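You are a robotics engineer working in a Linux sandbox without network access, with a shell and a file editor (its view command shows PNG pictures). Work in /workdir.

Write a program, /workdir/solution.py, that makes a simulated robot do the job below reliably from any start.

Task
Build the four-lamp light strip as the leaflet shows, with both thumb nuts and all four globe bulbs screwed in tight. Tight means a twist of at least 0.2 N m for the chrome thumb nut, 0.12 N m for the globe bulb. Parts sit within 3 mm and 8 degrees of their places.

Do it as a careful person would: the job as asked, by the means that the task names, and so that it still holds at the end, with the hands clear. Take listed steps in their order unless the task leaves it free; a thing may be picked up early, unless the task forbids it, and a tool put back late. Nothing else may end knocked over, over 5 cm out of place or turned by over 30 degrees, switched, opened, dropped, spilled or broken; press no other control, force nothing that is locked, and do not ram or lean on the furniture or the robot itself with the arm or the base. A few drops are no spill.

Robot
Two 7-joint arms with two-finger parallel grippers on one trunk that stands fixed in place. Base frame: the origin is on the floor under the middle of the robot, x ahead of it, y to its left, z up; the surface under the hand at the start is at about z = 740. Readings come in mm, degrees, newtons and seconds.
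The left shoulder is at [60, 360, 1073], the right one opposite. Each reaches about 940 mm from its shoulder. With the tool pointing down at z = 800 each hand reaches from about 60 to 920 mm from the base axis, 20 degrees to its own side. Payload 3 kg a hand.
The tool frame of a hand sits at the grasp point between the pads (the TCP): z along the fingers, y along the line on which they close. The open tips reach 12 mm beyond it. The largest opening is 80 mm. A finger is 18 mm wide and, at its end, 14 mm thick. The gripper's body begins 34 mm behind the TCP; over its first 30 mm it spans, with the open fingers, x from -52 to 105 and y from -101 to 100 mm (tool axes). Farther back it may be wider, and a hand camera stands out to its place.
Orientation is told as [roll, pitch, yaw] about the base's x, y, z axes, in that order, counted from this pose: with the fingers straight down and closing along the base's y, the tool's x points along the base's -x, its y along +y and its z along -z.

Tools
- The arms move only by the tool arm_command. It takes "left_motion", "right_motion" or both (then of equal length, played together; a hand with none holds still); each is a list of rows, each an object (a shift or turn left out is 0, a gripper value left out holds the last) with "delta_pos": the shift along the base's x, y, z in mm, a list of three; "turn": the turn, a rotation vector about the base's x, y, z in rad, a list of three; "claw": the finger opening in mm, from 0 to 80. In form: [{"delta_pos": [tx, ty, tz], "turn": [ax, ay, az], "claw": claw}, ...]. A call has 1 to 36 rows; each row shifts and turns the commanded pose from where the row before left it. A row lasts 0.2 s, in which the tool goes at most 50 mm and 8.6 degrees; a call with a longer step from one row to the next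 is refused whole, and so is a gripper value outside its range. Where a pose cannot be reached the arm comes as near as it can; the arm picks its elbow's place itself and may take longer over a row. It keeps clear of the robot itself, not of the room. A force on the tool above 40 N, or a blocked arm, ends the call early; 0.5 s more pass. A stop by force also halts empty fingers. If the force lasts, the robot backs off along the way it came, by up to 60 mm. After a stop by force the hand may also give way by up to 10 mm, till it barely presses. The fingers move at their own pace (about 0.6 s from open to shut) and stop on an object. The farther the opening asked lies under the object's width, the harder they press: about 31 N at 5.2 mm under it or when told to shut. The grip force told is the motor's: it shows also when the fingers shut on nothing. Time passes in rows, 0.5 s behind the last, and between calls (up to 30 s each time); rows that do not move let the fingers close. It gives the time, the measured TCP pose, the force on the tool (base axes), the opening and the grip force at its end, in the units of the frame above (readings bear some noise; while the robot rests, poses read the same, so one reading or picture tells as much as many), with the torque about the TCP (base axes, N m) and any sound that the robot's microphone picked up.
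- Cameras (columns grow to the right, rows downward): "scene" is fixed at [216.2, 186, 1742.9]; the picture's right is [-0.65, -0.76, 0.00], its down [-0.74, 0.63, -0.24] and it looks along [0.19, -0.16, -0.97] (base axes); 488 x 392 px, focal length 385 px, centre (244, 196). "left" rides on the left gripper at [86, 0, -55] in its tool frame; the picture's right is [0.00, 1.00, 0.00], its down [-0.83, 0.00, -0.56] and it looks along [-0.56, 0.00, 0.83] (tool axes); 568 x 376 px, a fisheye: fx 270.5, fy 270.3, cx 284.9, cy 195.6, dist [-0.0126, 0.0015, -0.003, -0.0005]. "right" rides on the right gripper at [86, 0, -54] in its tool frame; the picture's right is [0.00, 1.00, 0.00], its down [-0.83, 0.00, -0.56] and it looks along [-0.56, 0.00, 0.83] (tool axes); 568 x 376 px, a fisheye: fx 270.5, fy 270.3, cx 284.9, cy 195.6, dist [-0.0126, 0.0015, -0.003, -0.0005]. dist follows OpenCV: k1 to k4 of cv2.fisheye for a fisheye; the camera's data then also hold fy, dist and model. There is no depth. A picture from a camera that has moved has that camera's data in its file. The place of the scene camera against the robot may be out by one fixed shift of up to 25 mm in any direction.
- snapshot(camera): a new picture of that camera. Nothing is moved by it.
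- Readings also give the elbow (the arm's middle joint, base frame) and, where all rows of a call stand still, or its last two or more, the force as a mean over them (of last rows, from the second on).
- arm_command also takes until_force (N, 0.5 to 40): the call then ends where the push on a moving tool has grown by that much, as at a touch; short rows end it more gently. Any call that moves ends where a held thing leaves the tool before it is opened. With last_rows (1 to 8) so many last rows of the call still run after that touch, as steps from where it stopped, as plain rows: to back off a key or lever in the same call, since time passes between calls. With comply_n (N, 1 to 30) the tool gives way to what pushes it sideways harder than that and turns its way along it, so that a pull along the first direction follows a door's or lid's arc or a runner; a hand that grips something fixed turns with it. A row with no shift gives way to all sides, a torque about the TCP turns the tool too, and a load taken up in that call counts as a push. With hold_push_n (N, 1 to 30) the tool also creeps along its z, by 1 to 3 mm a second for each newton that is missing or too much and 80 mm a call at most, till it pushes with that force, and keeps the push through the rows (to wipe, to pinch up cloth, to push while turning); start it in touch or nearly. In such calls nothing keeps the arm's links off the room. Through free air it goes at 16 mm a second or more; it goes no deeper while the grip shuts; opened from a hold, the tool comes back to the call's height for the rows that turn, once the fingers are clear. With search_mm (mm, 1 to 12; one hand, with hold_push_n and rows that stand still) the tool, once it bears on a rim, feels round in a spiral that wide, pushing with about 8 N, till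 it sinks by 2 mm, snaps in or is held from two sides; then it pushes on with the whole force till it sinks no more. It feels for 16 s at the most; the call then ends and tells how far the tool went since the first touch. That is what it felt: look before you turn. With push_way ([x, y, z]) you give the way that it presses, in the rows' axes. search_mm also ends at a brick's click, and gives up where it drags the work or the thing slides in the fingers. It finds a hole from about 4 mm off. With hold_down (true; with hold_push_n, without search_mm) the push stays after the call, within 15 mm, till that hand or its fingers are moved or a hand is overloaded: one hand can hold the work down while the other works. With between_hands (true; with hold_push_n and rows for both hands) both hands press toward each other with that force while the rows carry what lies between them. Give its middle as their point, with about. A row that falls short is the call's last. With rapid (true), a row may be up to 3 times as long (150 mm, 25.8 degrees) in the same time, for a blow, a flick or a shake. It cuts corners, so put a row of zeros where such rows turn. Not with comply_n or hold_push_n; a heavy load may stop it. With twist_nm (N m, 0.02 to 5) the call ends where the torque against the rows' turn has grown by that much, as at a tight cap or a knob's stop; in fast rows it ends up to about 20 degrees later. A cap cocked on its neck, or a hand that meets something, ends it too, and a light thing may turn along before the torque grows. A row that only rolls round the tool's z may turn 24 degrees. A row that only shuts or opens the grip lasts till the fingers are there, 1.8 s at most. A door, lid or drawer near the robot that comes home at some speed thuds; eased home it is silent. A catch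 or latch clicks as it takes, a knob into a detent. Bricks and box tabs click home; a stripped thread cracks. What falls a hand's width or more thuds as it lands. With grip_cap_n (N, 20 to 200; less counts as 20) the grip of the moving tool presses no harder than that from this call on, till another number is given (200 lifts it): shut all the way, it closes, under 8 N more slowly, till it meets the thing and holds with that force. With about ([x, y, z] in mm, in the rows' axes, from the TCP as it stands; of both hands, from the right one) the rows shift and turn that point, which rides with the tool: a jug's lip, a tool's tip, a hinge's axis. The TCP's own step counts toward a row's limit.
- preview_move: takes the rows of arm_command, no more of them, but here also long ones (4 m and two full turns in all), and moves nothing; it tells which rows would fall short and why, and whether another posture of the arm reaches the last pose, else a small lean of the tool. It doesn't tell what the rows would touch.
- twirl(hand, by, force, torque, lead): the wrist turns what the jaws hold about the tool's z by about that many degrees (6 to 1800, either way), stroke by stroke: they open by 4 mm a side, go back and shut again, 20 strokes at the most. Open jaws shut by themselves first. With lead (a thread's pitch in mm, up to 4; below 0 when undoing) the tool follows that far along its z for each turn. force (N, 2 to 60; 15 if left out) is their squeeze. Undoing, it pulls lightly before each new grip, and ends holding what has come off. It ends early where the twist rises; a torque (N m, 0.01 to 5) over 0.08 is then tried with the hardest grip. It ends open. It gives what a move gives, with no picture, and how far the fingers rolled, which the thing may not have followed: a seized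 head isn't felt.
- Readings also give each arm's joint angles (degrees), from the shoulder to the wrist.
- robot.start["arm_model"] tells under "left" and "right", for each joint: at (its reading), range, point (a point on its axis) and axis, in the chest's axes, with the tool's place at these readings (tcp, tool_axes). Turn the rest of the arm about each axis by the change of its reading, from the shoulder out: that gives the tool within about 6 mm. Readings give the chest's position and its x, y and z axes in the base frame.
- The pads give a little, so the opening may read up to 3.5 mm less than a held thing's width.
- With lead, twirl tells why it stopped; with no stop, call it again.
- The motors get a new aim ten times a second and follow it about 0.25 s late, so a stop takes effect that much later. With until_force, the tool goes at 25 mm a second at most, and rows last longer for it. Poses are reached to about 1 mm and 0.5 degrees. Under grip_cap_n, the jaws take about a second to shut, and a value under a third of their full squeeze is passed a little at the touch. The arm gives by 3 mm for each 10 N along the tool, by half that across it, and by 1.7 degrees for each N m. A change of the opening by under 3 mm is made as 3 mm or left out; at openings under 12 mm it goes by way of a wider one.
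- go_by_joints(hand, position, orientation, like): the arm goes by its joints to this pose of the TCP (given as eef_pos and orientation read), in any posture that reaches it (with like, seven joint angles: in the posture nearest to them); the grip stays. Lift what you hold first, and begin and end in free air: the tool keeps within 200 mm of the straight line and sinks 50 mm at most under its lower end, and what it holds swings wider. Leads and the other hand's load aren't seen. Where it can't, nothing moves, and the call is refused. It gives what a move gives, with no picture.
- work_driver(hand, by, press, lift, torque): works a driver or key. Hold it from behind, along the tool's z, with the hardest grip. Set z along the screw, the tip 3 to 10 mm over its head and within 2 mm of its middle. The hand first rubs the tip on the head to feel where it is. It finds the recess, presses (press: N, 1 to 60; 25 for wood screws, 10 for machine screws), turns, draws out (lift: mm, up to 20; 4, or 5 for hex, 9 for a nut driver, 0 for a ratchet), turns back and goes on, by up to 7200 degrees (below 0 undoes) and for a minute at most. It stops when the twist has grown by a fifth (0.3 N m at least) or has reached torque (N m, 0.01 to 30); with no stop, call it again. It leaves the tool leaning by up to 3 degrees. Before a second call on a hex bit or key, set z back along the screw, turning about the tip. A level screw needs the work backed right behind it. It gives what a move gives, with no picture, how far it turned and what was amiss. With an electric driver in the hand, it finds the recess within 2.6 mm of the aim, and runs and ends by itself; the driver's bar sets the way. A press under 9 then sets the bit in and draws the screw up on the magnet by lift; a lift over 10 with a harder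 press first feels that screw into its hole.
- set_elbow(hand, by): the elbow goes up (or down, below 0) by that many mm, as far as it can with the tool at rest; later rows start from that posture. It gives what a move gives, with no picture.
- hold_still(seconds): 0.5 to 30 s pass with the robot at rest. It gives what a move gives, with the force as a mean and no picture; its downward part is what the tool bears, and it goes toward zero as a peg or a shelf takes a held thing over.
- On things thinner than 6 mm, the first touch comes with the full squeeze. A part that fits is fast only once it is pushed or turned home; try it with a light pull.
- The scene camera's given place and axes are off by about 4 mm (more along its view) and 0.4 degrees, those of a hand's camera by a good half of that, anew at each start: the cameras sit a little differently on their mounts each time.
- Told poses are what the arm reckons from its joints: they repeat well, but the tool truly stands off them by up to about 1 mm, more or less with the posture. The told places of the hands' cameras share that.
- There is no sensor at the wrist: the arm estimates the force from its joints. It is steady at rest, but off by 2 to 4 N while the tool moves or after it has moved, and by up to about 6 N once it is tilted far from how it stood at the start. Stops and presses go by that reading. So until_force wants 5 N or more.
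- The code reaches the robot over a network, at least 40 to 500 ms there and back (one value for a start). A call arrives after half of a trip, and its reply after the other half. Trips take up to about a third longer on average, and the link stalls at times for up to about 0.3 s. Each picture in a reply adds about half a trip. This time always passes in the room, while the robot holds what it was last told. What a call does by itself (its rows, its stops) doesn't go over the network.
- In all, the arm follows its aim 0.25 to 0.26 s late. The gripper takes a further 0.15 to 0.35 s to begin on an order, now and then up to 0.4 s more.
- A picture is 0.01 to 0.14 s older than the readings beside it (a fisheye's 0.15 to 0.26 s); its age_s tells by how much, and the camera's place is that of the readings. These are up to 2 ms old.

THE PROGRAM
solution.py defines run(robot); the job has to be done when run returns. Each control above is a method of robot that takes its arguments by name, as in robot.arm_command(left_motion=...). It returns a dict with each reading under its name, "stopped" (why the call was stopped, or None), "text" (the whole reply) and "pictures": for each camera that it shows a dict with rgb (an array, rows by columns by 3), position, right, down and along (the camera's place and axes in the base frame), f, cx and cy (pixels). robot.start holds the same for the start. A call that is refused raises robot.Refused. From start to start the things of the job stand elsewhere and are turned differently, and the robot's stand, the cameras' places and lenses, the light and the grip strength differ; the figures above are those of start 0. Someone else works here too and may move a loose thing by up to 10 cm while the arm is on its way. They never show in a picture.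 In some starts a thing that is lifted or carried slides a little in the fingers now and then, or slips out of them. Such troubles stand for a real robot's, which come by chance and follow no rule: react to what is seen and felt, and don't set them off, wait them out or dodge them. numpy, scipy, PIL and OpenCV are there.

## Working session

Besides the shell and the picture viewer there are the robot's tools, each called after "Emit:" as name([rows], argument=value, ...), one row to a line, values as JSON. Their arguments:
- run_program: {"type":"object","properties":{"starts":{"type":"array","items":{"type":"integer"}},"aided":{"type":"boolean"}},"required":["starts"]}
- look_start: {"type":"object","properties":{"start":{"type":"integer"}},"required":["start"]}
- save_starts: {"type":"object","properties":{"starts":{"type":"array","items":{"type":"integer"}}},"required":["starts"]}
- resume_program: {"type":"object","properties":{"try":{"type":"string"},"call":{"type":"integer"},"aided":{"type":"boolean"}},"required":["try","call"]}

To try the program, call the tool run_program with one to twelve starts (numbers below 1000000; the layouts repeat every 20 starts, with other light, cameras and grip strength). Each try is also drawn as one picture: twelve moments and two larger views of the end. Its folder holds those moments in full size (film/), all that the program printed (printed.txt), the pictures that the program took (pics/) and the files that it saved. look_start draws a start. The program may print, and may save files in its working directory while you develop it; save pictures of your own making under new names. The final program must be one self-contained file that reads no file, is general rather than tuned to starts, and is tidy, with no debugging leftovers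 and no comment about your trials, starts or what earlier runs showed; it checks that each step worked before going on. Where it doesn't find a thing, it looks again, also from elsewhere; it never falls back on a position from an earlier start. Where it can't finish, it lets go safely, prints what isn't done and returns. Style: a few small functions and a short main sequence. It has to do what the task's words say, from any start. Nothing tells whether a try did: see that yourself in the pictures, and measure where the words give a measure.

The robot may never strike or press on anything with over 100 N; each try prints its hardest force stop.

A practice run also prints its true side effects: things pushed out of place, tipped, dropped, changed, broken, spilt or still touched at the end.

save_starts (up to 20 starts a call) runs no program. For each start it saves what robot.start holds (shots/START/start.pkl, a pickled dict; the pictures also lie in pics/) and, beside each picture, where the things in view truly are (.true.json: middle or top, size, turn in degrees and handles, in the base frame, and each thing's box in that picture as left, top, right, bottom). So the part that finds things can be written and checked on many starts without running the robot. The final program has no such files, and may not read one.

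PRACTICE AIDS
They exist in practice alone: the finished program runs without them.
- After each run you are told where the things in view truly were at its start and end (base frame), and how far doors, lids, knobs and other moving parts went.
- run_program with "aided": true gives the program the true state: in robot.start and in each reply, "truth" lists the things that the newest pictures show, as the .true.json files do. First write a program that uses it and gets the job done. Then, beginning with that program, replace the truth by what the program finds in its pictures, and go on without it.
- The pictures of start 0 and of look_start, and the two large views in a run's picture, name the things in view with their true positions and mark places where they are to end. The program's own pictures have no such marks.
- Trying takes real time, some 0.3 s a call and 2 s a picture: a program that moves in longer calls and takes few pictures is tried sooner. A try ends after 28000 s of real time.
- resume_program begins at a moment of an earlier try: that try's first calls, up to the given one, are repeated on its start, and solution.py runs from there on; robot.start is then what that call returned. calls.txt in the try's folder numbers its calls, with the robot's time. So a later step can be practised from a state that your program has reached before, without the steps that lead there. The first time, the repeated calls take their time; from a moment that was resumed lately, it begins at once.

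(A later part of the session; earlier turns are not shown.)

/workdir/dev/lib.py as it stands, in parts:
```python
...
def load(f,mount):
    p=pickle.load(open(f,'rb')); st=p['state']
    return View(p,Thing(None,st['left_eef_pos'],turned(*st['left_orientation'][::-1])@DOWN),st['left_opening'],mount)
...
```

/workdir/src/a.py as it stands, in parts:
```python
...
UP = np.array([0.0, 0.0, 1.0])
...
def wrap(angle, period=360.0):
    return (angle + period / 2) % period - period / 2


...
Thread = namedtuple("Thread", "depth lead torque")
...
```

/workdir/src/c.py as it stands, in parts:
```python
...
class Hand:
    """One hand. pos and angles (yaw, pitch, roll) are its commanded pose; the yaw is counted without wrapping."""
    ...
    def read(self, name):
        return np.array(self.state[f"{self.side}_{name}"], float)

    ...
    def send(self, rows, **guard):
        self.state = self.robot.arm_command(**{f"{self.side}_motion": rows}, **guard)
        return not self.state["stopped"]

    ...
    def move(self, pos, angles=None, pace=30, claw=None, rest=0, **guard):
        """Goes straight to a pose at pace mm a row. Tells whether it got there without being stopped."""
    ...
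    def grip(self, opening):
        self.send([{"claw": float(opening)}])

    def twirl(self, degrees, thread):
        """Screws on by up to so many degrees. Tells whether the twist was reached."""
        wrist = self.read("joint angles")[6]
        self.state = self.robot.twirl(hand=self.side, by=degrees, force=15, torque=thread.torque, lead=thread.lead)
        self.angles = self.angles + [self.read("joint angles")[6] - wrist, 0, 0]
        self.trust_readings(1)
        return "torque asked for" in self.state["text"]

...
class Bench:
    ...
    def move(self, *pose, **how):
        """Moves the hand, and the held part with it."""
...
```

```bash
cd /workdir && cat runs/015_start2/log2.txt
```

```text
arrive         first [-0.40 -0.70 -0.60] mean [-0.40 -0.70 -0.50] sd [ 0.00  0.00  0.00] ori [ 0.00  0.20  0.00] F [ 1.10  1.10 -0.20]
down 10        first [-0.30 -0.40 -0.70] mean [-0.30 -0.40 -0.60] sd [ 0.00  0.00  0.00] ori [ 0.00  0.20  0.00] F [ 1.20 -0.30  0.10]
down 10        first [-0.20 -0.10 -0.20] mean [-0.10 -0.10 -0.10] sd [ 0.00  0.00  0.00] ori [ 0.00  0.20  0.00] F [ 0.60 -0.20 -0.60]
down 10        first [ 0.30  0.00 -1.00] mean [ 0.30  0.00 -0.97] sd [ 0.00  0.00  0.05] ori [ 0.00  0.20  0.00] F [-0.30 -0.80  1.00]
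down 3         first [ 0.10  0.10 -0.40] mean [ 0.10  0.17 -0.40] sd [ 0.00  0.05  0.00] ori [ 0.00  0.20  0.00] F [ 0.10 -0.30  1.00]
down 3         first [ 0.00  0.20 -1.00] mean [ 0.10  0.23 -0.90] sd [ 0.00  0.05  0.00] ori [ 0.00  0.20  0.00] F [ 0.70  0.30  0.90]
up 36          first [-0.30 -0.10 -0.80] mean [-0.30 -0.03 -0.77] sd [ 0.00  0.05  0.05] ori [ 0.00  0.20  0.00] F [ 0.40  0.50 -0.70]
down 20 uf     first [-0.10  0.30 -0.50] mean [-0.10  0.23 -0.37] sd [ 0.00  0.05  0.05] ori [ 0.00  0.20  0.00] F [ 1.90  1.50  1.80]
step [0.4, 0]  first [-0.50  0.20 -0.40] mean [-0.50  0.27 -0.40] sd [ 0.00  0.05  0.00] ori [ 0.00  0.20  0.00] F [ 2.00  1.60  1.80]
step [0.4, 0]  first [-0.40  0.10 -0.50] mean [-0.40  0.10 -0.60] sd [ 0.00  0.00  0.00] ori [ 0.00  0.20  0.00] F [ 0.40  0.70  0.20]
step [0.4, 0]  first [-0.80  0.10 -0.60] mean [-0.80  0.10 -0.60] sd [ 0.00  0.00  0.00] ori [ 0.00  0.20  0.00] F [ 0.40  0.80  0.30]
step [0.4, 0]  first [-0.20  0.40 -1.00] mean [-0.20  0.40 -0.90] sd [ 0.00  0.00  0.00] ori [ 0.00  0.20  0.00] F [ 0.40  1.60 -0.10]
step [-0.4, 0] first [ 0.20  0.40 -0.90] mean [ 0.20  0.40 -0.90] sd [ 0.00  0.00  0.00] ori [ 0.00  0.20  0.00] F [ 0.40  1.60 -0.10]
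step [-0.4, 0] first [-0.40  0.50 -0.80] mean [-0.40  0.50 -0.80] sd [ 0.00  0.00  0.00] ori [ 0.00  0.20  0.00] F [ 0.50  0.60 -0.30]
step [-0.4, 0] first [ 0.00  0.50 -0.80] mean [-0.00  0.50 -0.80] sd [ 0.00  0.00  0.00] ori [ 0.00  0.20  0.00] F [ 0.50  0.70 -0.40]
step [-0.4, 0] first [-0.40  0.20 -0.90] mean [-0.40  0.23 -0.90] sd [ 0.00  0.05  0.00] ori [ 0.00  0.20  0.00] F [ 2.30  1.50 -0.20]
step [0, 0.4]  first [-0.40 -0.20 -0.90] mean [-0.40 -0.20 -0.90] sd [ 0.00  0.00  0.00] ori [ 0.00  0.20  0.00] F [ 2.30  1.50 -0.20]
step [0, 0.4]  first [-0.40 -0.60 -0.90] mean [-0.40 -0.60 -0.90] sd [ 0.00  0.00  0.00] ori [ 0.00  0.20  0.00] F [ 2.20  1.50 -0.20]
step [0, 0.4]  first [-0.50 -0.10 -0.60] mean [-0.50 -0.10 -0.60] sd [ 0.00  0.00  0.00] ori [ 0.00  0.20  0.00] F [ 2.00  0.80  0.20]
step [0, 0.4]  first [-0.50 -0.50 -0.60] mean [-0.57 -0.50 -0.60] sd [ 0.05  0.00  0.00] ori [ 0.00  0.20  0.00] F [ 2.00  0.80  0.20]
step [0, -0.4] first [-0.50 -0.10 -0.60] mean [-0.57 -0.10 -0.60] sd [ 0.05  0.00  0.00] ori [ 0.00  0.20  0.00] F [ 2.10  0.80  0.20]
step [0, -0.4] first [-0.60 -0.50 -0.80] mean [-0.60 -0.50 -0.80] sd [ 0.00  0.00  0.00] ori [ 0.00  0.20  0.00] F [ 1.80  1.30 -0.90]
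step [0, -0.4] first [-0.60 -0.10 -0.80] mean [-0.60 -0.10 -0.80] sd [ 0.00  0.00  0.00] ori [ 0.00  0.20  0.00] F [ 1.80  1.20 -0.90]
step [0, -0.4] first [-0.60  0.30 -0.80] mean [-0.60  0.30 -0.80] sd [ 0.00  0.00  0.00] ori [ 0.00  0.20  0.00] F [ 1.70  1.10 -1.00]
down 3         first [-0.50 -0.20 -0.70] mean [-0.50 -0.30 -0.60] sd [ 0.00  0.00  0.00] ori [ 0.00  0.20  0.00] F [ 0.30  0.20 -0.80]
down 3         first [-0.10 -0.10 -0.60] mean [-0.10 -0.10 -0.50] sd [ 0.00  0.00  0.00] ori [ 0.00  0.20  0.00] F [ 1.60  0.90  0.50]
yaw .15        first [-0.10 -0.10 -0.50] mean [-0.10 -0.10 -0.50] sd [ 0.00  0.00  0.00] ori [-0.15  0.20  0.00] F [ 1.50  0.90  0.40]
yaw .15        first [-0.10 -0.10 -0.50] mean [-0.10 -0.10 -0.50] sd [ 0.00  0.00  0.00] ori [-0.30  0.20  0.00] F [ 1.50  0.80  0.40]
yaw .15        first [-0.10 -0.10 -0.50] mean [-0.10 -0.10 -0.50] sd [ 0.00  0.00  0.00] ori [ 0.05  0.20  0.00] F [ 1.00  0.50  0.30]
yaw .15        first [-0.10 -0.10 -0.50] mean [-0.10 -0.10 -0.50] sd [ 0.00  0.00  0.00] ori [-0.10  0.20  0.00] F [ 0.90  0.50  0.20]
come back      first [ 0.00 -0.10 -0.70] mean [ 0.00 -0.10 -0.67] sd [ 0.00  0.00  0.05] ori [-0.10  0.20  0.00] F [ 1.60 -0.10  0.10]
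down 15        first [-0.10 -0.10 -0.80] mean [-0.10 -0.10 -0.70] sd [ 0.00  0.00  0.00] ori [-0.10  0.20  0.00] F [ 1.70 -0.20  0.40]
come back      first [-0.10 -0.60 -0.60] mean [ 0.00 -0.60 -0.60] sd [ 0.00  0.00  0.00] ori [-0.10  0.20  0.00] F [ 2.10  0.60  0.70]
down 15        first [ 0.00  0.00 -1.00] mean [ 0.00  0.00 -1.00] sd [ 0.00  0.00  0.00] ori [-0.10  0.20  0.00] F [-0.10  0.00 -0.30]
come back      first [-0.20 -0.20 -0.90] mean [-0.20 -0.27 -0.87] sd [ 0.00  0.05  0.05] ori [ 0.00  0.00 -0.10] F [ 1.00  0.70 -0.30]
down 15        first [ 0.00  0.30 -1.10] mean [-0.10  0.20 -1.00] sd [ 0.00  0.00  0.00] ori [-0.10  0.00 -0.10] F [ 0.60 -0.60 -0.80]
come back      first [-0.10 -0.10 -1.10] mean [-0.10 -0.10 -1.10] sd [ 0.00  0.00  0.00] ori [-0.10  0.00 -0.10] F [ 1.20  0.60  0.60]
down 15        first [ 0.00 -0.10 -1.30] mean [ 0.00 -0.07 -1.27] sd [ 0.00  0.05  0.05] ori [-0.07  0.00 -0.10] F [ 0.50  1.80  1.40]
```

```bash
cd /workdir && python3 - <<'E'
import pickle,glob
for run,rng in (('014_start0',range(44,57)),('014_start2',range(34,80,3))):
  print(run)
  for i in rng:
    d=pickle.load(open(f'runs/{run}/v{i:03d}.pkl','rb'))
    print(i,d['state']['time_s'],[(o['name'].split()[-1][:5],o['centre'][:2],o['yaw']) for o in d['truth'] if any(w in o['name'] for w in('pan','board','cover'))], [o['centre'][:2] for o in d['truth'] if 'bulb' in o['name']][:2])
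d=pickle.load(open('runs/014_start0/v001.pkl','rb'))
for o in d['truth']:
    if any(w in o['name'] for w in('pan','board')) or not any(w in o['name'] for w in ('holder','sleeve','spacer','nut','bulb','cover')): print(o)
E
tail -8 runs/014_start0/calls.txt
```

```text
014_start0
44 305.7 [('cover', [484.0, 51.0], -90.0)] [[335.0, 295.0], [419.0, 295.0]]
45 374.0 [('cover', [484.0, 51.0], -90.0)] [[335.0, 295.0], [419.0, 295.0]]
46 424.6 [('cover', [485.0, 49.0], -91.0)] [[335.0, 295.0], [419.0, 295.0]]
47 470.6 [('cover', [484.0, 50.0], -91.0)] [[335.0, 295.0], [419.0, 295.0]]
48 477.9 [('cover', [484.0, 50.0], -91.0)] [[335.0, 295.0], [419.0, 295.0]]
49 480.3 [('cover', [484.0, 50.0], -91.0)] [[335.0, 295.0], [419.0, 295.0]]
50 489.7 [('cover', [484.0, 50.0], -91.0)] [[335.0, 295.0], [419.0, 295.0]]
51 557.1 [('cover', [484.0, 49.0], -91.0)] [[335.0, 295.0], [419.0, 295.0]]
52 618.0 [('cover', [483.0, 49.0], -90.0)] [[335.0, 295.0], [419.0, 295.0]]
53 638.1 [('cover', [483.0, 50.0], -90.0)] [[335.0, 295.0], [419.0, 295.0]]
54 689.6 [('cover', [483.0, 50.0], -90.0)] [[335.0, 295.0], [419.0, 295.0]]
55 714.9 [('cover', [483.0, 49.0], -90.0)] [[335.0, 295.0], [419.0, 295.0]]
56 738.3 [('cover', [483.0, 49.0], -90.0)] [[335.0, 295.0], [419.0, 295.0]]
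014_start2
34 241.7 [('cover', [485.0, 49.0], -90.0)] [[335.0, 295.0], [419.0, 295.0]]
37 260.7 [('cover', [485.0, 49.0], -90.0)] [[335.0, 295.0], [419.0, 295.0]]
40 282.6 [('cover', [485.0, 49.0], -90.0)] [[335.0, 295.0], [419.0, 295.0]]
43 424.0 [('cover', [485.0, 49.0], -90.0)] [[335.0, 295.0], [419.0, 295.0]]
46 473.5 [('cover', [484.0, 49.0], -90.0)] [[335.0, 295.0], [419.0, 295.0]]
49 496.8 [('cover', [484.0, 49.0], -90.0)] [[335.0, 295.0], [419.0, 295.0]]
52 702.5 [('cover', [483.0, 49.0], -90.0)] [[334.0, 295.0], [418.0, 295.0]]
55 842.7 [('cover', [484.0, 48.0], -90.0)] [[334.0, 295.0], [418.0, 295.0]]
58 865.9 [('cover', [484.0, 48.0], -90.0)] [[334.0, 295.0], [418.0, 295.0]]
61 884.2 [('cover', [484.0, 48.0], -90.0)] [[334.0, 295.0], [418.0, 295.0]]
64 902.7 [('cover', [484.0, 48.0], -90.0)] [[334.0, 295.0], [418.0, 295.0]]
67 917.3 [('cover', [484.0, 48.0], -90.0)] [[334.0, 295.0], [418.0, 295.0]]
70 939.7 [('cover', [484.0, 48.0], -90.0)] [[334.0, 295.0], [418.0, 295.0]]
73 958.4 [('cover', [484.0, 48.0], -90.0)] [[334.0, 295.0], [418.0, 295.0]]
76 977.3 [('cover', [484.0, 48.0], -90.0)] [[334.0, 295.0], [418.0, 295.0]]
79 995.8 [('cover', [484.0, 48.0], -90.0)] [[334.0, 295.0], [418.0, 295.0]]
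228 715.0 s snapshot
229 715.8 s arm_command
230 736.9 s twirl
231 738.3 s arm_command
232 738.4 s snapshot
233 739.2 s arm_command
234 744.8 s arm_command
235 747.0 s arm_command
```

```bash
cd /workdir && ls runs/014_start0/ | grep -v pkl; ls runs/014_start0/film; cat runs/014_start0/printed.txt | tail -3; cat > dev/e_open.py <<'E'
def run(robot):
    f = open('log2.txt', 'w')
    h = Hand(robot, 'left')
    def rep(tag):
        T = robot.snapshot(camera='scene').get('truth') + robot.snapshot(camera='left').get('truth')
        print(tag, h.read('eef_pos'), h.read('opening'), h.read('force'), {o['name'][-10:]: (o['centre'], o['yaw'], o['tilt']) for o in T if any(w in o['name'] for w in ('pan', 'board', 'cover', 'bulb'))}, file=f, flush=True)
    rep('start')
    h.grip(80); rep('open')
    for k in range(4):
        h.move(h.pos + 15 * UP, pace=10); rep('up')
    h.grip(40)
E
cat src/a.py src/b.py src/c.py dev/e_open.py > solution.py
```

```text
calls.txt
film
film.png
log.txt
pics
printed.txt
solution.py
00_0s.png
01_45s.png
02_78s.png
03_95s.png
04_121s.png
05_146s.png
06_182s.png
07_217s.png
08_269s.png
09_373s.png
10_617s.png
11_747s.png
Stopped: a thumb nut doesn't come tight. Not fitted: thumb nut, sleeve, sleeve, sleeve, sleeve, bulb, bulb, bulb, bulb
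```

View /workdir/runs/014_start0/film.png

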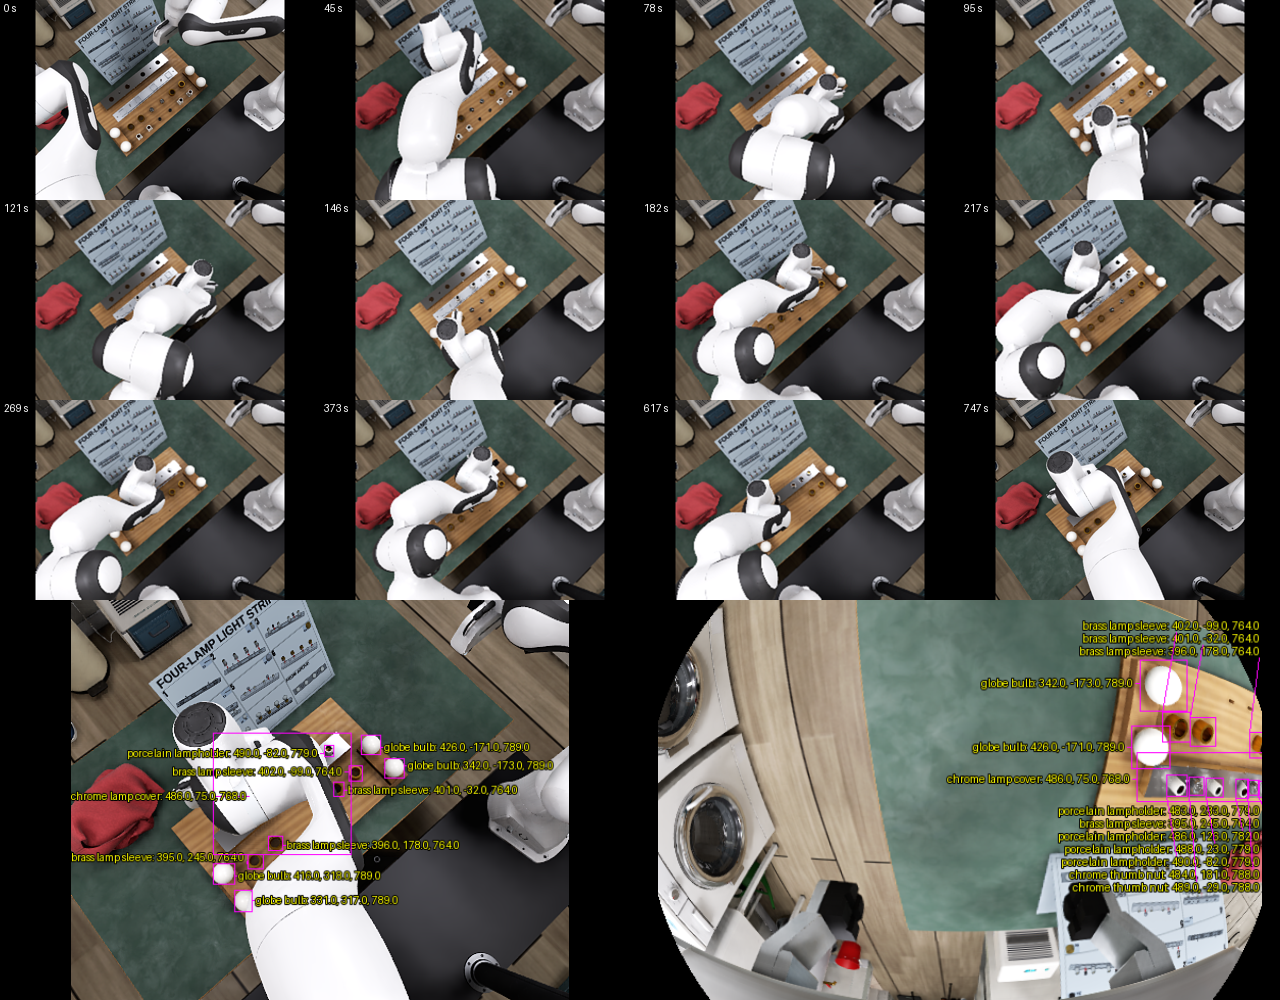

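Emit:
resume_program(try="runs/014_start0", call=233, aided=true)

```text
start 0: the program ran to its end; ended at 752 s after 18 calls; force stops 0; side effects: none; picture: runs/016_start0/film.png
truly, at the start (base frame, mm): porcelain lampholder middle [333.0, 220.0, 775.0], turned -90.0 degrees; brass lamp sleeve middle [397.0, 222.0, 764.0], turned -90.0 degrees; porcelain lampholder middle [333.0, 155.0, 775.0], turned -90.0 degrees; brass lamp sleeve middle [397.0, 155.0, 764.0], turned -90.0 degrees; porcelain lampholder middle [333.0, -55.0, 775.0], turned -90.0 degrees; brass lamp sleeve middle [397.0, -55.0, 764.0], turned -90.0 degrees; porcelain lampholder middle [333.0, -120.0, 775.0], turned -90.0 degrees; brass lamp sleeve middle [397.0, -122.0, 764.0], turned -90.0 degrees; black spacer middle [333.0, 85.0, 762.0], turned -90.0 degrees; black spacer middle [333.0, 15.0, 762.0], turned -90.0 degrees; chrome lamp cover middle [573.0, 50.0, 762.0], turned -90.0 degrees; chrome thumb nut middle [397.0, 85.0, 761.0], turned -90.0 degrees; chrome thumb nut middle [397.0, 15.0, 761.0], turned -90.0 degrees; globe bulb middle [335.0, 295.0, 789.0], turned -90.0 degrees; globe bulb middle [419.0, 295.0, 789.0], turned -90.0 degrees; globe bulb middle [335.0, -195.0, 789.0], turned -90.0 degrees
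truly, at the end (base frame, mm): porcelain lampholder middle [484.0, 228.0, 779.0], turned -88.0 degrees; brass lamp sleeve middle [396.0, 239.0, 764.0], turned -88.0 degrees; porcelain lampholder middle [487.0, 124.0, 782.0], turned -93.0 degrees; brass lamp sleeve middle [398.0, 172.0, 764.0], turned -88.0 degrees; porcelain lampholder middle [490.0, 18.0, 779.0], turned -88.0 degrees; brass lamp sleeve middle [404.0, -38.0, 764.0], turned -88.0 degrees; porcelain lampholder middle [492.0, -87.0, 779.0], turned -178.0 degrees; brass lamp sleeve middle [405.0, -105.0, 764.0], turned -88.0 degrees; chrome lamp cover middle [488.0, 69.0, 768.0], turned -89.0 degrees; chrome thumb nut middle [486.0, 175.0, 788.0], turned -75.0 degrees; chrome thumb nut middle [491.0, -35.0, 788.0], turned -120.0 degrees; globe bulb middle [332.0, 310.0, 789.0], turned -89.0 degrees; globe bulb middle [416.0, 312.0, 789.0], turned -89.0 degrees; globe bulb middle [345.0, -179.0, 789.0], turned -89.0 degrees; globe bulb middle [429.0, -177.0, 789.0], turned -88.0 degrees; lamp parts board middle [459.0, 69.0, 755.0], turned -88.0 degrees
```

```bash
cd /workdir; cat runs/016*/log2.txt | cut -c1-400
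```

```text
start [484.7 155.6 794.2] 38.4 [ 0.1  0.8 -1.3] {'lamp cover': ([483.0, 49.0, 768.0], -90.0, 0), 'globe bulb': ([334.0, -195.0, 789.0], -90.0, 0)}
open [484.7 153.7 796.6] 55.6 [-0.7 -2.1  4.9] {'lamp cover': ([483.0, 50.0, 768.0], -90.0, 0), 'globe bulb': ([334.0, -195.0, 789.0], -90.0, 0)}
up [483.7 154.4 806.3] 60.6 [-0.8 -4.3 -8.1] {'lamp cover': ([483.0, 50.0, 774.0], -90.0, 2), 'globe bulb': ([334.0, -195.0, 789.0], -90.0, 0)}
up [483.4 152.4 821.6] 62.0 [  1.  -11.1  -9.7] {'lamp cover': ([483.0, 49.0, 782.0], -90.0, 4), 'globe bulb': ([335.0, -194.0, 789.0], -90.0, 0)}
up [482.8 152.9 835.4] 65.6 [  0.5  -9.2 -11.3] {'lamp cover': ([483.0, 53.0, 791.0], -90.0, 6), 'globe bulb': ([335.0, -189.0, 789.0], -90.0, 0)}
up [484.4 155.4 853.5] 79.6 [-0.3 -0.6 -1.9] {'lamp cover': ([488.0, 69.0, 768.0], -89.0, 0), 'globe bulb': ([344.0, -180.0, 790.0], -89.0, 2)}
```

```bash
cd /workdir && cat > dev/e_tq.py <<'E'
def run(robot):
    np.set_printoptions(precision=2, suppress=True, sign=' ', floatmode='fixed')
    f = open('log2.txt', 'w')
    h = Hand(robot, 'left'); h.angles[0] = wrap(h.angles[0] + 100) - 100
    def rep(tag):
        T = robot.snapshot(camera='left').get('truth')
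        n = [o for o in T if 'nut' in o['name'] and o['centre'][1] > 100]
        print('%-8s' % tag, h.read('eef_pos'), h.read('orientation')[2], h.read('opening'), h.read('finger_force'), 'F', h.read('force'), 'T', h.read('ft_torque'), [(o['centre'], o['yaw']) for o in n], h.state['stopped'] or '', 'heard' in h.state['text'], file=f, flush=True)
    h.move([483.6, 154.8, 793], rest=2); rep('start')
    h.move(h.pos, h.angles + [4, 0, 0], rest=2); rep('free +')
    h.move(h.pos, h.angles - [4, 0, 0], rest=2); rep('free -')
    h.grip(0); rep('shut')
    for k in range(5):
        h.move(h.pos, h.angles - [2, 0, 0], rest=2); rep('on')
    for k in range(14):
        h.move(h.pos, h.angles + [2 if k < 8 else 5, 0, 0], rest=2); rep('undo')
    for k in range(20):
        h.move(h.pos, h.angles - [2.5, 0, 0], rest=2); rep('on')
    for tq in (0.2, 0.25, 0.3):
        h.grip(0); h.move(h.pos, h.angles + [60, 0, 0], rest=2); rep('undone')
        ok = h.twirl(400, Thread(6, 1.0, tq)); rep('tw %.2f' % tq); print(ok, h.state.get('fingers rolled'), h.state.get('strokes'), file=f)
        h.move([483.6, 154.8, 793], h.angles * [1, 0, 0], rest=2)
E
cat src/a.py src/b.py src/c.py dev/e_tq.py > solution.py
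```

```text
(no output)
```

Emit:
resume_program(try="runs/014_start0", call=233, aided=true)

```text
start 0: the program ran to its end; ended at 852 s after 104 calls; force stops 0; side effects: none; picture: runs/017_start0/film.png
truly, at the start (base frame, mm): porcelain lampholder middle [333.0, 220.0, 775.0], turned -90.0 degrees; brass lamp sleeve middle [397.0, 222.0, 764.0], turned -90.0 degrees; porcelain lampholder middle [333.0, 155.0, 775.0], turned -90.0 degrees; brass lamp sleeve middle [397.0, 155.0, 764.0], turned -90.0 degrees; porcelain lampholder middle [333.0, -55.0, 775.0], turned -90.0 degrees; brass lamp sleeve middle [397.0, -55.0, 764.0], turned -90.0 degrees; porcelain lampholder middle [333.0, -120.0, 775.0], turned -90.0 degrees; brass lamp sleeve middle [397.0, -122.0, 764.0], turned -90.0 degrees; black spacer middle [333.0, 85.0, 762.0], turned -90.0 degrees; black spacer middle [333.0, 15.0, 762.0], turned -90.0 degrees; chrome lamp cover middle [573.0, 50.0, 762.0], turned -90.0 degrees; chrome thumb nut middle [397.0, 85.0, 761.0], turned -90.0 degrees; chrome thumb nut middle [397.0, 15.0, 761.0], turned -90.0 degrees; globe bulb middle [335.0, 295.0, 789.0], turned -90.0 degrees; globe bulb middle [419.0, 295.0, 789.0], turned -90.0 degrees; globe bulb middle [335.0, -195.0, 789.0], turned -90.0 degrees
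truly, at the end (base frame, mm): porcelain lampholder middle [484.0, 208.0, 779.0], turned -90.0 degrees; brass lamp sleeve middle [397.0, 222.0, 764.0], turned -90.0 degrees; porcelain lampholder middle [483.0, 103.0, 779.0], turned -90.0 degrees; brass lamp sleeve middle [397.0, 155.0, 764.0], turned -90.0 degrees; porcelain lampholder middle [484.0, -2.0, 779.0], turned -90.0 degrees; brass lamp sleeve middle [396.0, -55.0, 764.0], turned -90.0 degrees; porcelain lampholder middle [484.0, -107.0, 779.0], turned 180.0 degrees; brass lamp sleeve middle [396.0, -122.0, 764.0], turned -90.0 degrees; chrome lamp cover middle [483.0, 49.0, 768.0], turned -90.0 degrees; chrome thumb nut middle [484.0, 155.0, 788.0], turned -75.0 degrees; chrome thumb nut middle [484.0, -55.0, 788.0], turned -121.0 degrees; globe bulb middle [335.0, 295.0, 789.0], turned -90.0 degrees; globe bulb middle [334.0, -195.0, 789.0], turned -90.0 degrees; globe bulb middle [418.0, -195.0, 789.0], turned -90.0 degrees; lamp back pan middle [484.0, 50.0, 772.0], turned -90.0 degrees; lamp parts board middle [454.0, 50.0, 755.0], turned -90.0 degrees
```

```bash
cd /workdir; cat runs/017*/log2.txt | cut -c1-200
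```

```text
start    [ 483.70  154.70  792.70] 165.4 38.4 0.1 F [-0.10  0.20 -1.50] T [ 0.11  0.23  0.12] [([484.0, 156.0, 788.0], -77.0)]  False
free +   [ 483.70  154.80  792.70] 169.5 38.4 0.0 F [ 0.50 -0.70 -0.60] T [ 0.09  0.10  0.08] [([484.0, 156.0, 788.0], -77.0)]  False
free -   [ 483.60  154.80  792.60] 165.8 38.4 0.0 F [-0.10 -0.10 -0.40] T [ 0.02  0.25 -0.04] [([484.0, 156.0, 788.0], -77.0)]  False
shut     [ 483.70  155.00  792.70] 165.4 23.2 31.3 F [ 0.80  2.20 -1.90] T [-0.08  0.23  0.20] [([484.0, 155.0, 788.0], -77.0)]  False
on       [ 483.70  155.10  792.70] 164.1 23.2 30.5 F [-0.10  1.30 -1.70] T [ 0.03  0.09  0.36] [([484.0, 155.0, 788.0], -78.0)]  False
on       [ 483.70  155.10  792.70] 162.2 23.6 30.7 F [ 0.00  0.80  2.10] T [-0.21  0.17  0.24] [([484.0, 155.0, 788.0], -78.0)]  False
on       [ 483.70  155.10  792.70] 160.0 23.6 31.4 F [ 1.30  0.10 -0.10] T [-0.09  0.11  0.43] [([484.0, 155.0, 788.0], -78.0)]  False
on       [ 483.30  155.20  793.00] 157.9 23.8 30.6 F [ 0.90  3.30 -1.10] T [-0.19  0.13  0.14] [([484.0, 155.0, 788.0], -78.0)]  False
on       [ 483.30  155.20  793.00] 156.0 24.0 30.7 F [-2.30  3.50 -1.20] T [-0.16  0.18  0.24] [([484.0, 155.0, 788.0], -78.0)]  False
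undo     [ 483.40  155.10  793.00] 157.3 23.8 30.9 F [ 0.70  1.70  0.30] T [-0.26  0.26 -0.01] [([484.0, 155.0, 788.0], -78.0)]  False
undo     [ 483.40  155.10  793.00] 159.5 23.6 31.1 F [-0.30 -1.20  0.30] T [ 0.13  0.16  0.21] [([484.0, 155.0, 788.0], -78.0)]  False
undo     [ 483.40  155.10  793.00] 161.4 23.6 30.7 F [-0.40  0.20 -0.70] T [ 0.02  0.12 -0.01] [([484.0, 155.0, 788.0], -78.0)]  False
undo     [ 483.40  155.00  793.00] 163.8 23.2 30.9 F [-0.20 -0.50 -0.10] T [-0.09  0.17  0.19] [([484.0, 155.0, 788.0], -78.0)]  False
undo     [ 483.40  155.00  793.00] 165.9 23.0 30.8 F [ 1.60 -0.50  0.80] T [ 0.01  0.41  0.15] [([484.0, 155.0, 788.0], -78.0)]  False
undo     [ 483.50  155.00  792.90] 167.6 22.6 31.2 F [-1.60 -0.20  1.80] T [-0.10  0.17 -0.06] [([484.0, 155.0, 788.0], -78.0)]  False
undo     [ 483.50  155.00  792.90] 169.1 22.6 31.2 F [ 1.00 -1.80 -0.40] T [ 0.38  0.26  0.00] [([484.0, 155.0, 788.0], -78.0)]  False
undo     [ 483.60  154.90  792.90] 170.9 22.6 30.9 F [ 0.60  0.10 -0.30] T [-0.22  0.13 -0.30] [([484.0, 155.0, 788.0], -77.0)]  False
undo     [ 483.60  154.90  792.90] 176.1 22.6 30.7 F [-0.60  1.20  1.30] T [-0.26  0.16 -0.25] [([484.0, 155.0, 788.0], -72.0)]  False
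undo     [ 483.60  154.80  792.90] -178.7 22.6 31.1 F [-0.90  0.40 -0.40] T [-0.02  0.01  0.06] [([484.0, 155.0, 788.0], -67.0)]  False
undo     [ 483.60  154.80  792.90] -173.7 22.6 30.9 F [-0.50 -0.20  1.60] T [ 0.13  0.34 -0.01] [([484.0, 155.0, 788.0], -62.0)]  False
undo     [ 483.60  154.70  792.90] -168.3 22.6 30.6 F [-0.30  2.10  0.00] T [-0.32  0.24  0.16] [([484.0, 155.0, 788.0], -56.0)]  False
undo     [ 483.60  154.70  792.90] -163.5 22.6 30.8 F [-1.80  2.10  0.40] T [-0.12  0.08  0.09] [([484.0, 155.0, 788.0], -52.0)]  False
undo     [ 483.60  154.70  792.90] -158.7 22.6 31.3 F [-0.10 -0.50  0.50] T [ 0.06  0.22  0.12] [([484.0, 155.0, 788.0], -47.0)]  False
on       [ 483.60  154.70  792.90] -160.9 22.6 31.3 F [-0.10  0.10 -0.90] T [-0.07  0.18 -0.02] [([484.0, 155.0, 788.0], -49.0)]  False
on       [ 483.60  154.70  792.90] -163.7 22.6 31.0 F [-0.80  1.30 -1.10] T [-0.19  0.02 -0.03] [([484.0, 155.0, 788.0], -52.0)]  False
on       [ 483.60  154.70  792.90] -165.9 22.6 30.7 F [ 0.40 -0.80 -0.80] T [ 0.33  0.26 -0.02] [([484.0, 155.0, 788.0], -54.0)]  False
on       [ 483.60  154.70  792.90] -168.5 22.6 31.2 F [-0.40  1.50  1.00] T [-0.34  0.04 -0.08] [([484.0, 155.0, 788.0], -56.0)]  False
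on       [ 483.50  154.80  792.80] -170.8 22.6 30.6 F [ 0.00  1.80 -0.70] T [-0.41  0.22  0.00] [([484.0, 155.0, 788.0], -59.0)]  False
on       [ 483.50  154.80  792.80] -173.5 22.6 30.8 F [-0.10  0.80 -0.60] T [ 0.22  0.15  0.11] [([484.0, 155.0, 788.0], -61.0)]  False
on       [ 483.50  154.80  792.80] -176.0 22.6 31.2 F [ 0.20  0.40 -1.10] T [-0.14  0.18  0.05] [([484.0, 155.0, 788.0], -63.0)]  False
on       [ 483.50  154.80  792.80] -178.4 22.6 31.5 F [-0.40  0.90 -0.60] T [ 0.05  0.06  0.09] [([484.0, 155.0, 788.0], -66.0)]  False
on       [ 483.50  154.90  792.80] 179.1 22.6 31.1 F [ 1.10 -0.80 -0.80] T [ 0.16  0.28  0.30] [([484.0, 155.0, 788.0], -68.0)]  False
on       [ 483.60  154.90  792.80] 176.7 22.6 31.0 F [-0.50  0.00  0.40] T [ 0.01  0.15  0.08] [([484.0, 155.0, 788.0], -71.0)]  False
on       [ 483.60  154.90  792.80] 174.6 22.6 30.8 F [ 0.40 -0.80  0.40] T [ 0.26  0.23  0.32] [([484.0, 155.0, 788.0], -73.0)]  False
on       [ 483.60  154.90  792.80] 172.1 22.6 30.9 F [ 0.40  0.00  0.90] T [ 0.13  0.09  0.25] [([484.0, 155.0, 788.0], -75.0)]  False
on       [ 483.60  155.00  792.80] 169.5 22.6 30.5 F [-1.80 -0.20  2.20] T [ 0.05  0.00  0.38] [([484.0, 155.0, 788.0], -77.0)]  False
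on       [ 483.60  155.00  792.80] 167.2 22.6 30.9 F [ 0.30  1.00 -0.20] T [-0.41  0.32  0.29] [([484.0, 155.0, 788.0], -79.0)]  False
on       [ 483.60  155.00  792.80] 164.8 22.6 30.8 F [-1.20 -0.20  1.30] T [-0.08  0.10  0.35] [([484.0, 155.0, 788.0], -81.0)]  False
on       [ 483.60  155.00  792.80] 162.4 22.6 31.1 F [-0.50  0.60 -1.20] T [ 0.14  0.05  0.51] [([484.0, 155.0, 788.0], -83.0)]  False
on       [ 483.70  155.00  792.80] 159.8 22.8 30.7 F [-1.20  0.70 -0.80] T [-0.14  0.08  0.25] [([484.0, 155.0, 788.0], -85.0)]  False
on       [ 483.50  155.20  792.80] 157.0 23.2 30.7 F [-0.30  1.30  0.10] T [ 0.03  0.15  0.29] [([484.0, 155.0, 788.0], -85.0)]  False
on       [ 483.50  155.10  792.80] 154.7 23.4 30.6 F [ 1.60  1.40 -1.40] T [ 0.17  0.10  0.40] [([484.0, 155.0, 788.0], -86.0)]  False
on       [ 483.50  155.20  792.80] 151.9 23.6 31.3 F [-0.60  0.40 -0.20] T [ 0.06  0.06  0.36] [([484.0, 155.0, 788.0], -86.0)]  False
undone   [ 483.80  154.70  792.60] -149.1 22.8 30.8 F [-0.20  1.40  3.90] T [ 0.05  0.10 -0.34] [([484.0, 155.0, 788.0], -85.0)]  False
tw 0.20  [ 483.70  154.80  792.50] -152.4 36.8 0.0 F [ 0.20  0.30 -0.90] T [-0.10  0.23 -0.04] [([484.0, 155.0, 788.0], -84.0)] the twist at the wrist rose to the torque asked for False
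True 1.0 2
undone   [ 483.70  154.40  792.40] -92.5 22.6 30.9 F [ 2.10 -1.50  0.40] T [ 0.04  0.11 -0.01] [([484.0, 155.0, 789.0], -26.0)]  False
tw 0.25  [ 483.60  154.80  792.20] -99.6 36.6 0.1 F [-0.10  0.40 -0.90] T [-0.05  0.23  0.05] [([484.0, 155.0, 788.0], -71.0)] the twist at the wrist rose to the torque asked for False
True 62.0 2
undone   [ 484.10  154.90  793.50] -39.6 22.6 31.1 F [ 0.50  0.20  0.10] T [-0.04  0.14 -0.06] [([484.0, 155.0, 789.0], -17.0)]  False
tw 0.30  [ 484.20  154.50  793.40] -57.2 36.4 0.1 F [-0.10  0.50  0.10] T [ 0.02  0.09 -0.02] [([484.0, 155.0, 788.0], -75.0)] the twist at the wrist rose to the torque asked for False
True 56.0 2
```

```bash
cd /workdir && python3 - <<'E'
import pickle,glob
for r in sorted(glob.glob('runs/01[04]_start*')+glob.glob('runs/009_start*')):
    m=0
    for f in glob.glob(r+'/*.pkl'):
        try: m=max(m,pickle.load(open(f,'rb'))['state']['left_finger_force'])
        except Exception as e: pass
    print(r[5:],m,end='; ')
E
grep -n twirl runs/014_start3/calls.txt | sed -n 9,10p
cat > dev/e_tq.py <<'E'
def run(robot):
    np.set_printoptions(precision=2, suppress=True, sign=' ', floatmode='fixed')
    f = open('log2.txt', 'w')
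    h = Hand(robot, 'left'); h.angles[0] = wrap(h.angles[0] + 100) - 100
    def rep(tag):
        T = robot.snapshot(camera='left').get('truth')
        n = [o for o in T if 'nut' in o['name'] and o['centre'][1] < 100]
        print('%-6s' % tag, h.read('orientation')[2], h.read('opening'), 'T', h.read('ft_torque')[2], [(o['yaw']) for o in n], h.state['stopped'] or '', 'heard' in h.state['text'] or '', file=f, flush=True)
    h.move(h.pos + 60 * UP); h.move([484, -55, h.pos[2]], [-30, 0, 0]); h.move([484, -55, 793], pace=8, rest=2)
    for n in (1, 4, 12, 30):
        T = []
        for k in range(8): h.send([{}] * n); T.append(h.read('ft_torque')[2])
        print('rest', n, np.mean(T), np.std(T), file=f)
    print(h.state['text'], file=f)
    T = []
    for k in range(8): h.state = robot.hold_still(seconds=2); T.append(h.read('ft_torque')[2])
    print('hold', np.mean(T), np.std(T), file=f)
    def avg():
        T = []
        for k in range(12): h.send([{}]); T.append(h.read('ft_torque')[2])
        print('       mean %.3f' % np.mean(T), file=f, end=' ')
    h.move(h.pos, h.angles + [4, 0, 0], rest=2); avg(); rep('free +')
    h.move(h.pos, h.angles - [4, 0, 0], rest=2); avg(); rep('free -')
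    h.grip(0); avg(); rep('shut')
    for k in range(22):
        h.move(h.pos, h.angles - [2 if k < 10 else 4, 0, 0], rest=2); avg(); rep('on')
    h.grip(38); avg(); rep('open')
E
cat src/a.py src/b.py src/c.py dev/e_tq.py > solution.py
```

```text
009_start1 34.8; 009_start2 37.4; 009_start3 29.7; 009_start4 38.4; 009_start5 35.8; 009_start6 37.6; 010_start10 29.5; 010_start11 29.6; 010_start12 33.6; 010_start13 36.5; 010_start14 29.5; 010_start15 45.7; 010_start16 42.7; 010_start17 38.4; 010_start22 38.4; 010_start7 35.5; 010_start8 29.5; 010_start9 36.2; 014_start0 31.4; 014_start1 34.7; 014_start2 37.7; 014_start3 29.4; 285:285 894.8 s twirl
302:302 996.7 s twirl
```

Emit:
resume_program(try="runs/014_start0", call=233, aided=true)

```text
start 0: the program ran to its end; ended at 1141 s after 407 calls; force stops 0; side effects: none; picture: runs/018_start0/film.png
truly, at the start (base frame, mm): porcelain lampholder middle [333.0, 220.0, 775.0], turned -90.0 degrees; brass lamp sleeve middle [397.0, 222.0, 764.0], turned -90.0 degrees; porcelain lampholder middle [333.0, 155.0, 775.0], turned -90.0 degrees; brass lamp sleeve middle [397.0, 155.0, 764.0], turned -90.0 degrees; porcelain lampholder middle [333.0, -55.0, 775.0], turned -90.0 degrees; brass lamp sleeve middle [397.0, -55.0, 764.0], turned -90.0 degrees; porcelain lampholder middle [333.0, -120.0, 775.0], turned -90.0 degrees; brass lamp sleeve middle [397.0, -122.0, 764.0], turned -90.0 degrees; black spacer middle [333.0, 85.0, 762.0], turned -90.0 degrees; black spacer middle [333.0, 15.0, 762.0], turned -90.0 degrees; chrome lamp cover middle [573.0, 50.0, 762.0], turned -90.0 degrees; chrome thumb nut middle [397.0, 85.0, 761.0], turned -90.0 degrees; chrome thumb nut middle [397.0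, 15.0, 761.0], turned -90.0 degrees; globe bulb middle [335.0, 295.0, 789.0], turned -90.0 degrees; globe bulb middle [419.0, 295.0, 789.0], turned -90.0 degrees; globe bulb middle [335.0, -195.0, 789.0], turned -90.0 degrees
truly, at the end (base frame, mm): porcelain lampholder middle [485.0, 208.0, 779.0], turned -90.0 degrees; brass lamp sleeve middle [397.0, 222.0, 764.0], turned -90.0 degrees; brass lamp sleeve middle [397.0, 155.0, 764.0], turned -90.0 degrees; porcelain lampholder middle [484.0, -2.0, 779.0], turned -90.0 degrees; brass lamp sleeve middle [397.0, -55.0, 764.0], turned -90.0 degrees; porcelain lampholder middle [484.0, -107.0, 779.0], turned 180.0 degrees; brass lamp sleeve middle [397.0, -122.0, 764.0], turned -90.0 degrees; chrome lamp cover middle [484.0, 49.0, 768.0], turned -90.0 degrees; chrome thumb nut middle [484.0, -55.0, 788.0], turned -128.0 degrees; globe bulb middle [419.0, 295.0, 789.0], turned -90.0 degrees; globe bulb middle [335.0, -195.0, 789.0], turned -90.0 degrees; globe bulb middle [419.0, -195.0, 789.0], turned -90.0 degrees; lamp back pan middle [484.0, 50.0, 772.0], turned -90.0 degrees; lamp parts board middle [455.0, 50.0, 755.0], turned -90.0 degrees; light strip leaflet middle [749.0, -45.0, 873.0], turned -87.0 degrees
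```

```bash
cd /workdir; cat runs/018*/log2.txt | grep -v -E "^(right|chest|truth)" | cut -c1-200
```

```text
rest 1 0.09375 0.0048412291827592754
rest 4 0.09875 0.0033071891388307415
rest 12 0.09375 0.0048412291827592754
rest 30 0.08625 0.006959705453537528
time_s: 842.4
left_eef_pos: [484.5, -55.9, 792.5]
left_orientation: [0.0, 0.2, -29.8]
left_force: [0.2, 0.9, 0.5]
left_mean force: [0.18, 0.92, 0.47]
left_ft_torque: [-0.11, 0.15, 0.09]
left_opening: 38.4
left_finger_force: 0.1
left_joint angles: [26.8, 35.2, 17.1, 115.8, -18.7, 31.8, 27.1]
left_elbow: [269.0, 227.0, 1286.0]
left joints allow a turn about the tool's z of: [260.0, -140.0]
hold 0.08499999999999999 0.0049999999999999975
       mean 0.051 free + -25.7 38.4 T 0.05 [-121.0]  
       mean 0.027 free - -29.8 38.4 T 0.03 [-121.0]  
       mean 0.167 shut   -29.7 24.4 T 0.1 [-121.0]  
       mean 0.142 on     -31.8 24.4 T 0.1 [-121.0]  
       mean 0.075 on     -33.8 24.4 T -0.09 [-121.0]  
       mean 0.075 on     -35.9 24.2 T -0.08 [-121.0]  
       mean 0.113 on     -38.0 24.0 T 0.03 [-121.0]  
       mean 0.090 on     -39.9 24.0 T 0.16 [-121.0]  
       mean -0.015 on     -42.2 23.8 T 0.01 [-121.0]  
       mean -0.137 on     -43.9 23.6 T -0.03 [-120.0]  
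       mean -0.118 on     -46.0 23.2 T -0.04 [-120.0]  
       mean -0.111 on     -48.2 22.8 T -0.15 [-119.0]  
       mean -0.164 on     -49.9 22.6 T -0.18 [-118.0]  
       mean 0.164 on     -53.7 22.6 T 0.12 [-120.0]  
       mean 0.218 on     -57.5 22.6 T 0.09 [-124.0]  
       mean 0.148 on     -61.6 22.8 T 0.04 [-127.0]  
       mean 0.298 on     -65.5 23.2 T 0.26 [-128.0]  
       mean 0.103 on     -69.7 23.6 T 0.05 [-128.0]  
       mean 0.291 on     -73.5 23.8 T 0.24 [-129.0]  
       mean 0.183 on     -77.5 24.2 T 0.16 [-129.0]  
       mean 0.019 on     -81.6 24.4 T -0.03 [-129.0]  
       mean -0.007 on     -85.7 24.4 T -0.05 [-129.0]  
       mean -0.021 on     -89.8 24.2 T -0.08 [-129.0]  
       mean -0.024 on     -93.9 23.8 T -0.05 [-129.0]  
       mean -0.100 on     -98.1 23.6 T -0.12 [-128.0]  
       mean -0.012 open   -97.6 37.6 T -0.02 [-128.0]  
```

```bash
cd /workdir && cat > dev/e_tq.py <<'E'
def run(robot):
    np.set_printoptions(precision=2, suppress=True, sign=' ', floatmode='fixed')
    f = open('log2.txt', 'w')
    h = Hand(robot, 'left'); h.angles[0] = wrap(h.angles[0] + 100) - 100
    def rep(tag):
        T = robot.snapshot(camera='left').get('truth')
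        n = [o for o in T if 'nut' in o['name'] and o['centre'][1] < 100]
        print('%-16s' % tag, h.read('orientation')[2], h.read('opening'), h.read('finger_force'), 'T', h.read('ft_torque')[2], [(o['centre'], o['yaw']) for o in n], h.state['stopped'] or '', [l for l in h.state['text'].split('\n') if 'heard' in l], file=f, flush=True)
    def turn(deg, per, **g):
        n = int(round(abs(deg) / per)); w = h.read('joint angles')[6]
        h.send([{'turn': [0, 0, float(np.radians(deg / n))]}] * n, **g); h.angles[0] += h.read('joint angles')[6] - w
    h.move(h.pos + 60 * UP); h.move([484, -55, h.pos[2]], [-30, 0, 0]); h.move([484, -55, 793], pace=8, rest=2)
    for per, g in ((2.5, {}), (5, {}), (10, {}), (22, {}), (3, dict(twist_nm=0.5)), (3, dict(twist_nm=0.7)), (5, dict(grip_cap_n=20))):
        h.grip(0); turn(45, 8); rep('undone'); h.grip(38); h.move([484, -55, 793], [-30, 0, 0]); h.grip(0)
        turn(-90, per, **g); rep('on %s %s' % (per, g))
        if not g: turn(-90, per); rep('  more')
        h.grip(38); rep('  open'); h.move([484, -55, 793], [-30, 0, 0])
E
cat src/a.py src/b.py src/c.py dev/e_tq.py > solution.py
```

```text
(no output)
```

Emit:
resume_program(try="runs/014_start0", call=233, aided=true)

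```text
start 0: the program ran to its end; ended at 893 s after 88 calls; force stops 0; side effects: none; picture: runs/019_start0/film.png
truly, at the start (base frame, mm): porcelain lampholder middle [333.0, 220.0, 775.0], turned -90.0 degrees; brass lamp sleeve middle [397.0, 222.0, 764.0], turned -90.0 degrees; porcelain lampholder middle [333.0, 155.0, 775.0], turned -90.0 degrees; brass lamp sleeve middle [397.0, 155.0, 764.0], turned -90.0 degrees; porcelain lampholder middle [333.0, -55.0, 775.0], turned -90.0 degrees; brass lamp sleeve middle [397.0, -55.0, 764.0], turned -90.0 degrees; porcelain lampholder middle [333.0, -120.0, 775.0], turned -90.0 degrees; brass lamp sleeve middle [397.0, -122.0, 764.0], turned -90.0 degrees; black spacer middle [333.0, 85.0, 762.0], turned -90.0 degrees; black spacer middle [333.0, 15.0, 762.0], turned -90.0 degrees; chrome lamp cover middle [573.0, 50.0, 762.0], turned -90.0 degrees; chrome thumb nut middle [397.0, 85.0, 761.0], turned -90.0 degrees; chrome thumb nut middle [397.0, 15.0, 761.0], turned -90.0 degrees; globe bulb middle [335.0, 295.0, 789.0], turned -90.0 degrees; globe bulb middle [419.0, 295.0, 789.0], turned -90.0 degrees; globe bulb middle [335.0, -195.0, 789.0], turned -90.0 degrees
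truly, at the end (base frame, mm): porcelain lampholder middle [485.0, 207.0, 779.0], turned -90.0 degrees; brass lamp sleeve middle [397.0, 222.0, 764.0], turned -90.0 degrees; porcelain lampholder middle [484.0, 102.0, 779.0], turned -90.0 degrees; brass lamp sleeve middle [397.0, 155.0, 764.0], turned -90.0 degrees; porcelain lampholder middle [484.0, -3.0, 779.0], turned -90.0 degrees; brass lamp sleeve middle [397.0, -55.0, 764.0], turned -90.0 degrees; porcelain lampholder middle [484.0, -108.0, 779.0], turned 180.0 degrees; brass lamp sleeve middle [397.0, -122.0, 764.0], turned -90.0 degrees; chrome lamp cover middle [484.0, 49.0, 768.0], turned -90.0 degrees; chrome thumb nut middle [485.0, 155.0, 788.0], turned -77.0 degrees; chrome thumb nut middle [484.0, -55.0, 788.0], turned -130.0 degrees; globe bulb middle [335.0, 295.0, 789.0], turned -90.0 degrees; globe bulb middle [419.0, 295.0, 789.0], turned -90.0 degrees; globe bulb middle [335.0, -195.0, 789.0], turned -90.0 degrees; globe bulb middle [419.0, -195.0, 789.0], turned -90.0 degrees; lamp back pan middle [485.0, 50.0, 772.0], turned -90.0 degrees
```

```bash
cd /workdir; cat runs/019*/log2.txt | cut -c1-200
```

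```text
undone           15.0 22.6 30.9 T 0.14 [([484.0, -55.0, 788.0], -98.0)]  []
on 2.5 {}        -112.2 23.4 30.8 T 0.42 [([484.0, -55.0, 788.0], -128.0)]  []
  more           157.8 23.4 30.5 T 0.41 [([484.0, -55.0, 788.0], -128.0)]  []
  open           157.2 38.2 0.1 T 0.03 [([484.0, -55.0, 788.0], -128.0)]  []
undone           1.1 24.2 30.5 T -0.28 [([484.0, -55.0, 788.0], -127.0)]  []
on 5 {}          -126.7 24.4 31.2 T 0.29 [([484.0, -55.0, 788.0], -127.0)]  []
  more           143.2 24.4 31.1 T 0.26 [([484.0, -55.0, 788.0], -128.0)]  []
  open           143.1 38.2 0.1 T 0.05 [([484.0, -55.0, 788.0], -128.0)]  []
undone           -12.8 22.8 30.8 T -0.32 [([485.0, -55.0, 788.0], -127.0)]  []
on 10 {}         -141.3 23.6 31.3 T 0.05 [([484.0, -55.0, 788.0], -127.0)]  []
  more           128.9 23.6 31.0 T 0.09 [([484.0, -55.0, 788.0], -128.0)]  []
  open           129.4 37.6 0.0 T 0.03 [([484.0, -55.0, 788.0], -128.0)]  []
undone           -24.8 23.8 31.3 T 0.07 [([484.0, -55.0, 788.0], -127.0)]  []
on 22 {}         -153.3 23.2 30.6 T 0.33 [([485.0, -55.0, 788.0], -128.0)]  []
  more           116.7 22.8 31.0 T -0.03 [([485.0, -55.0, 788.0], -130.0)]  []
  open           116.7 37.6 0.0 T 0.09 [([485.0, -55.0, 788.0], -130.0)]  []
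undone           -36.1 24.4 30.9 T 0.07 [([485.0, -55.0, 788.0], -129.0)]  []
on 3 {'twist_nm': 0.5} -165.6 24.0 30.9 T 0.32 [([485.0, -55.0, 788.0], -130.0)]  []
  open           -166.2 38.0 0.0 T 0.03 [([485.0, -55.0, 788.0], -130.0)]  []
undone           -41.9 24.4 31.4 T -0.25 [([484.0, -55.0, 788.0], -130.0)]  []
on 3 {'twist_nm': 0.7} -169.8 24.2 31.0 T 0.35 [([485.0, -55.0, 788.0], -131.0)]  []
  open           -170.4 38.2 0.1 T 0.04 [([485.0, -55.0, 788.0], -131.0)]  []
undone           -46.7 24.2 30.5 T -0.18 [([484.0, -55.0, 788.0], -130.0)]  []
on 5 {'grip_cap_n': 20} -174.5 24.4 19.1 T 0.03 [([484.0, -55.0, 788.0], -130.0)]  []
  open           -174.5 37.6 0.0 T -0.05 [([484.0, -55.0, 788.0], -130.0)]  []
```

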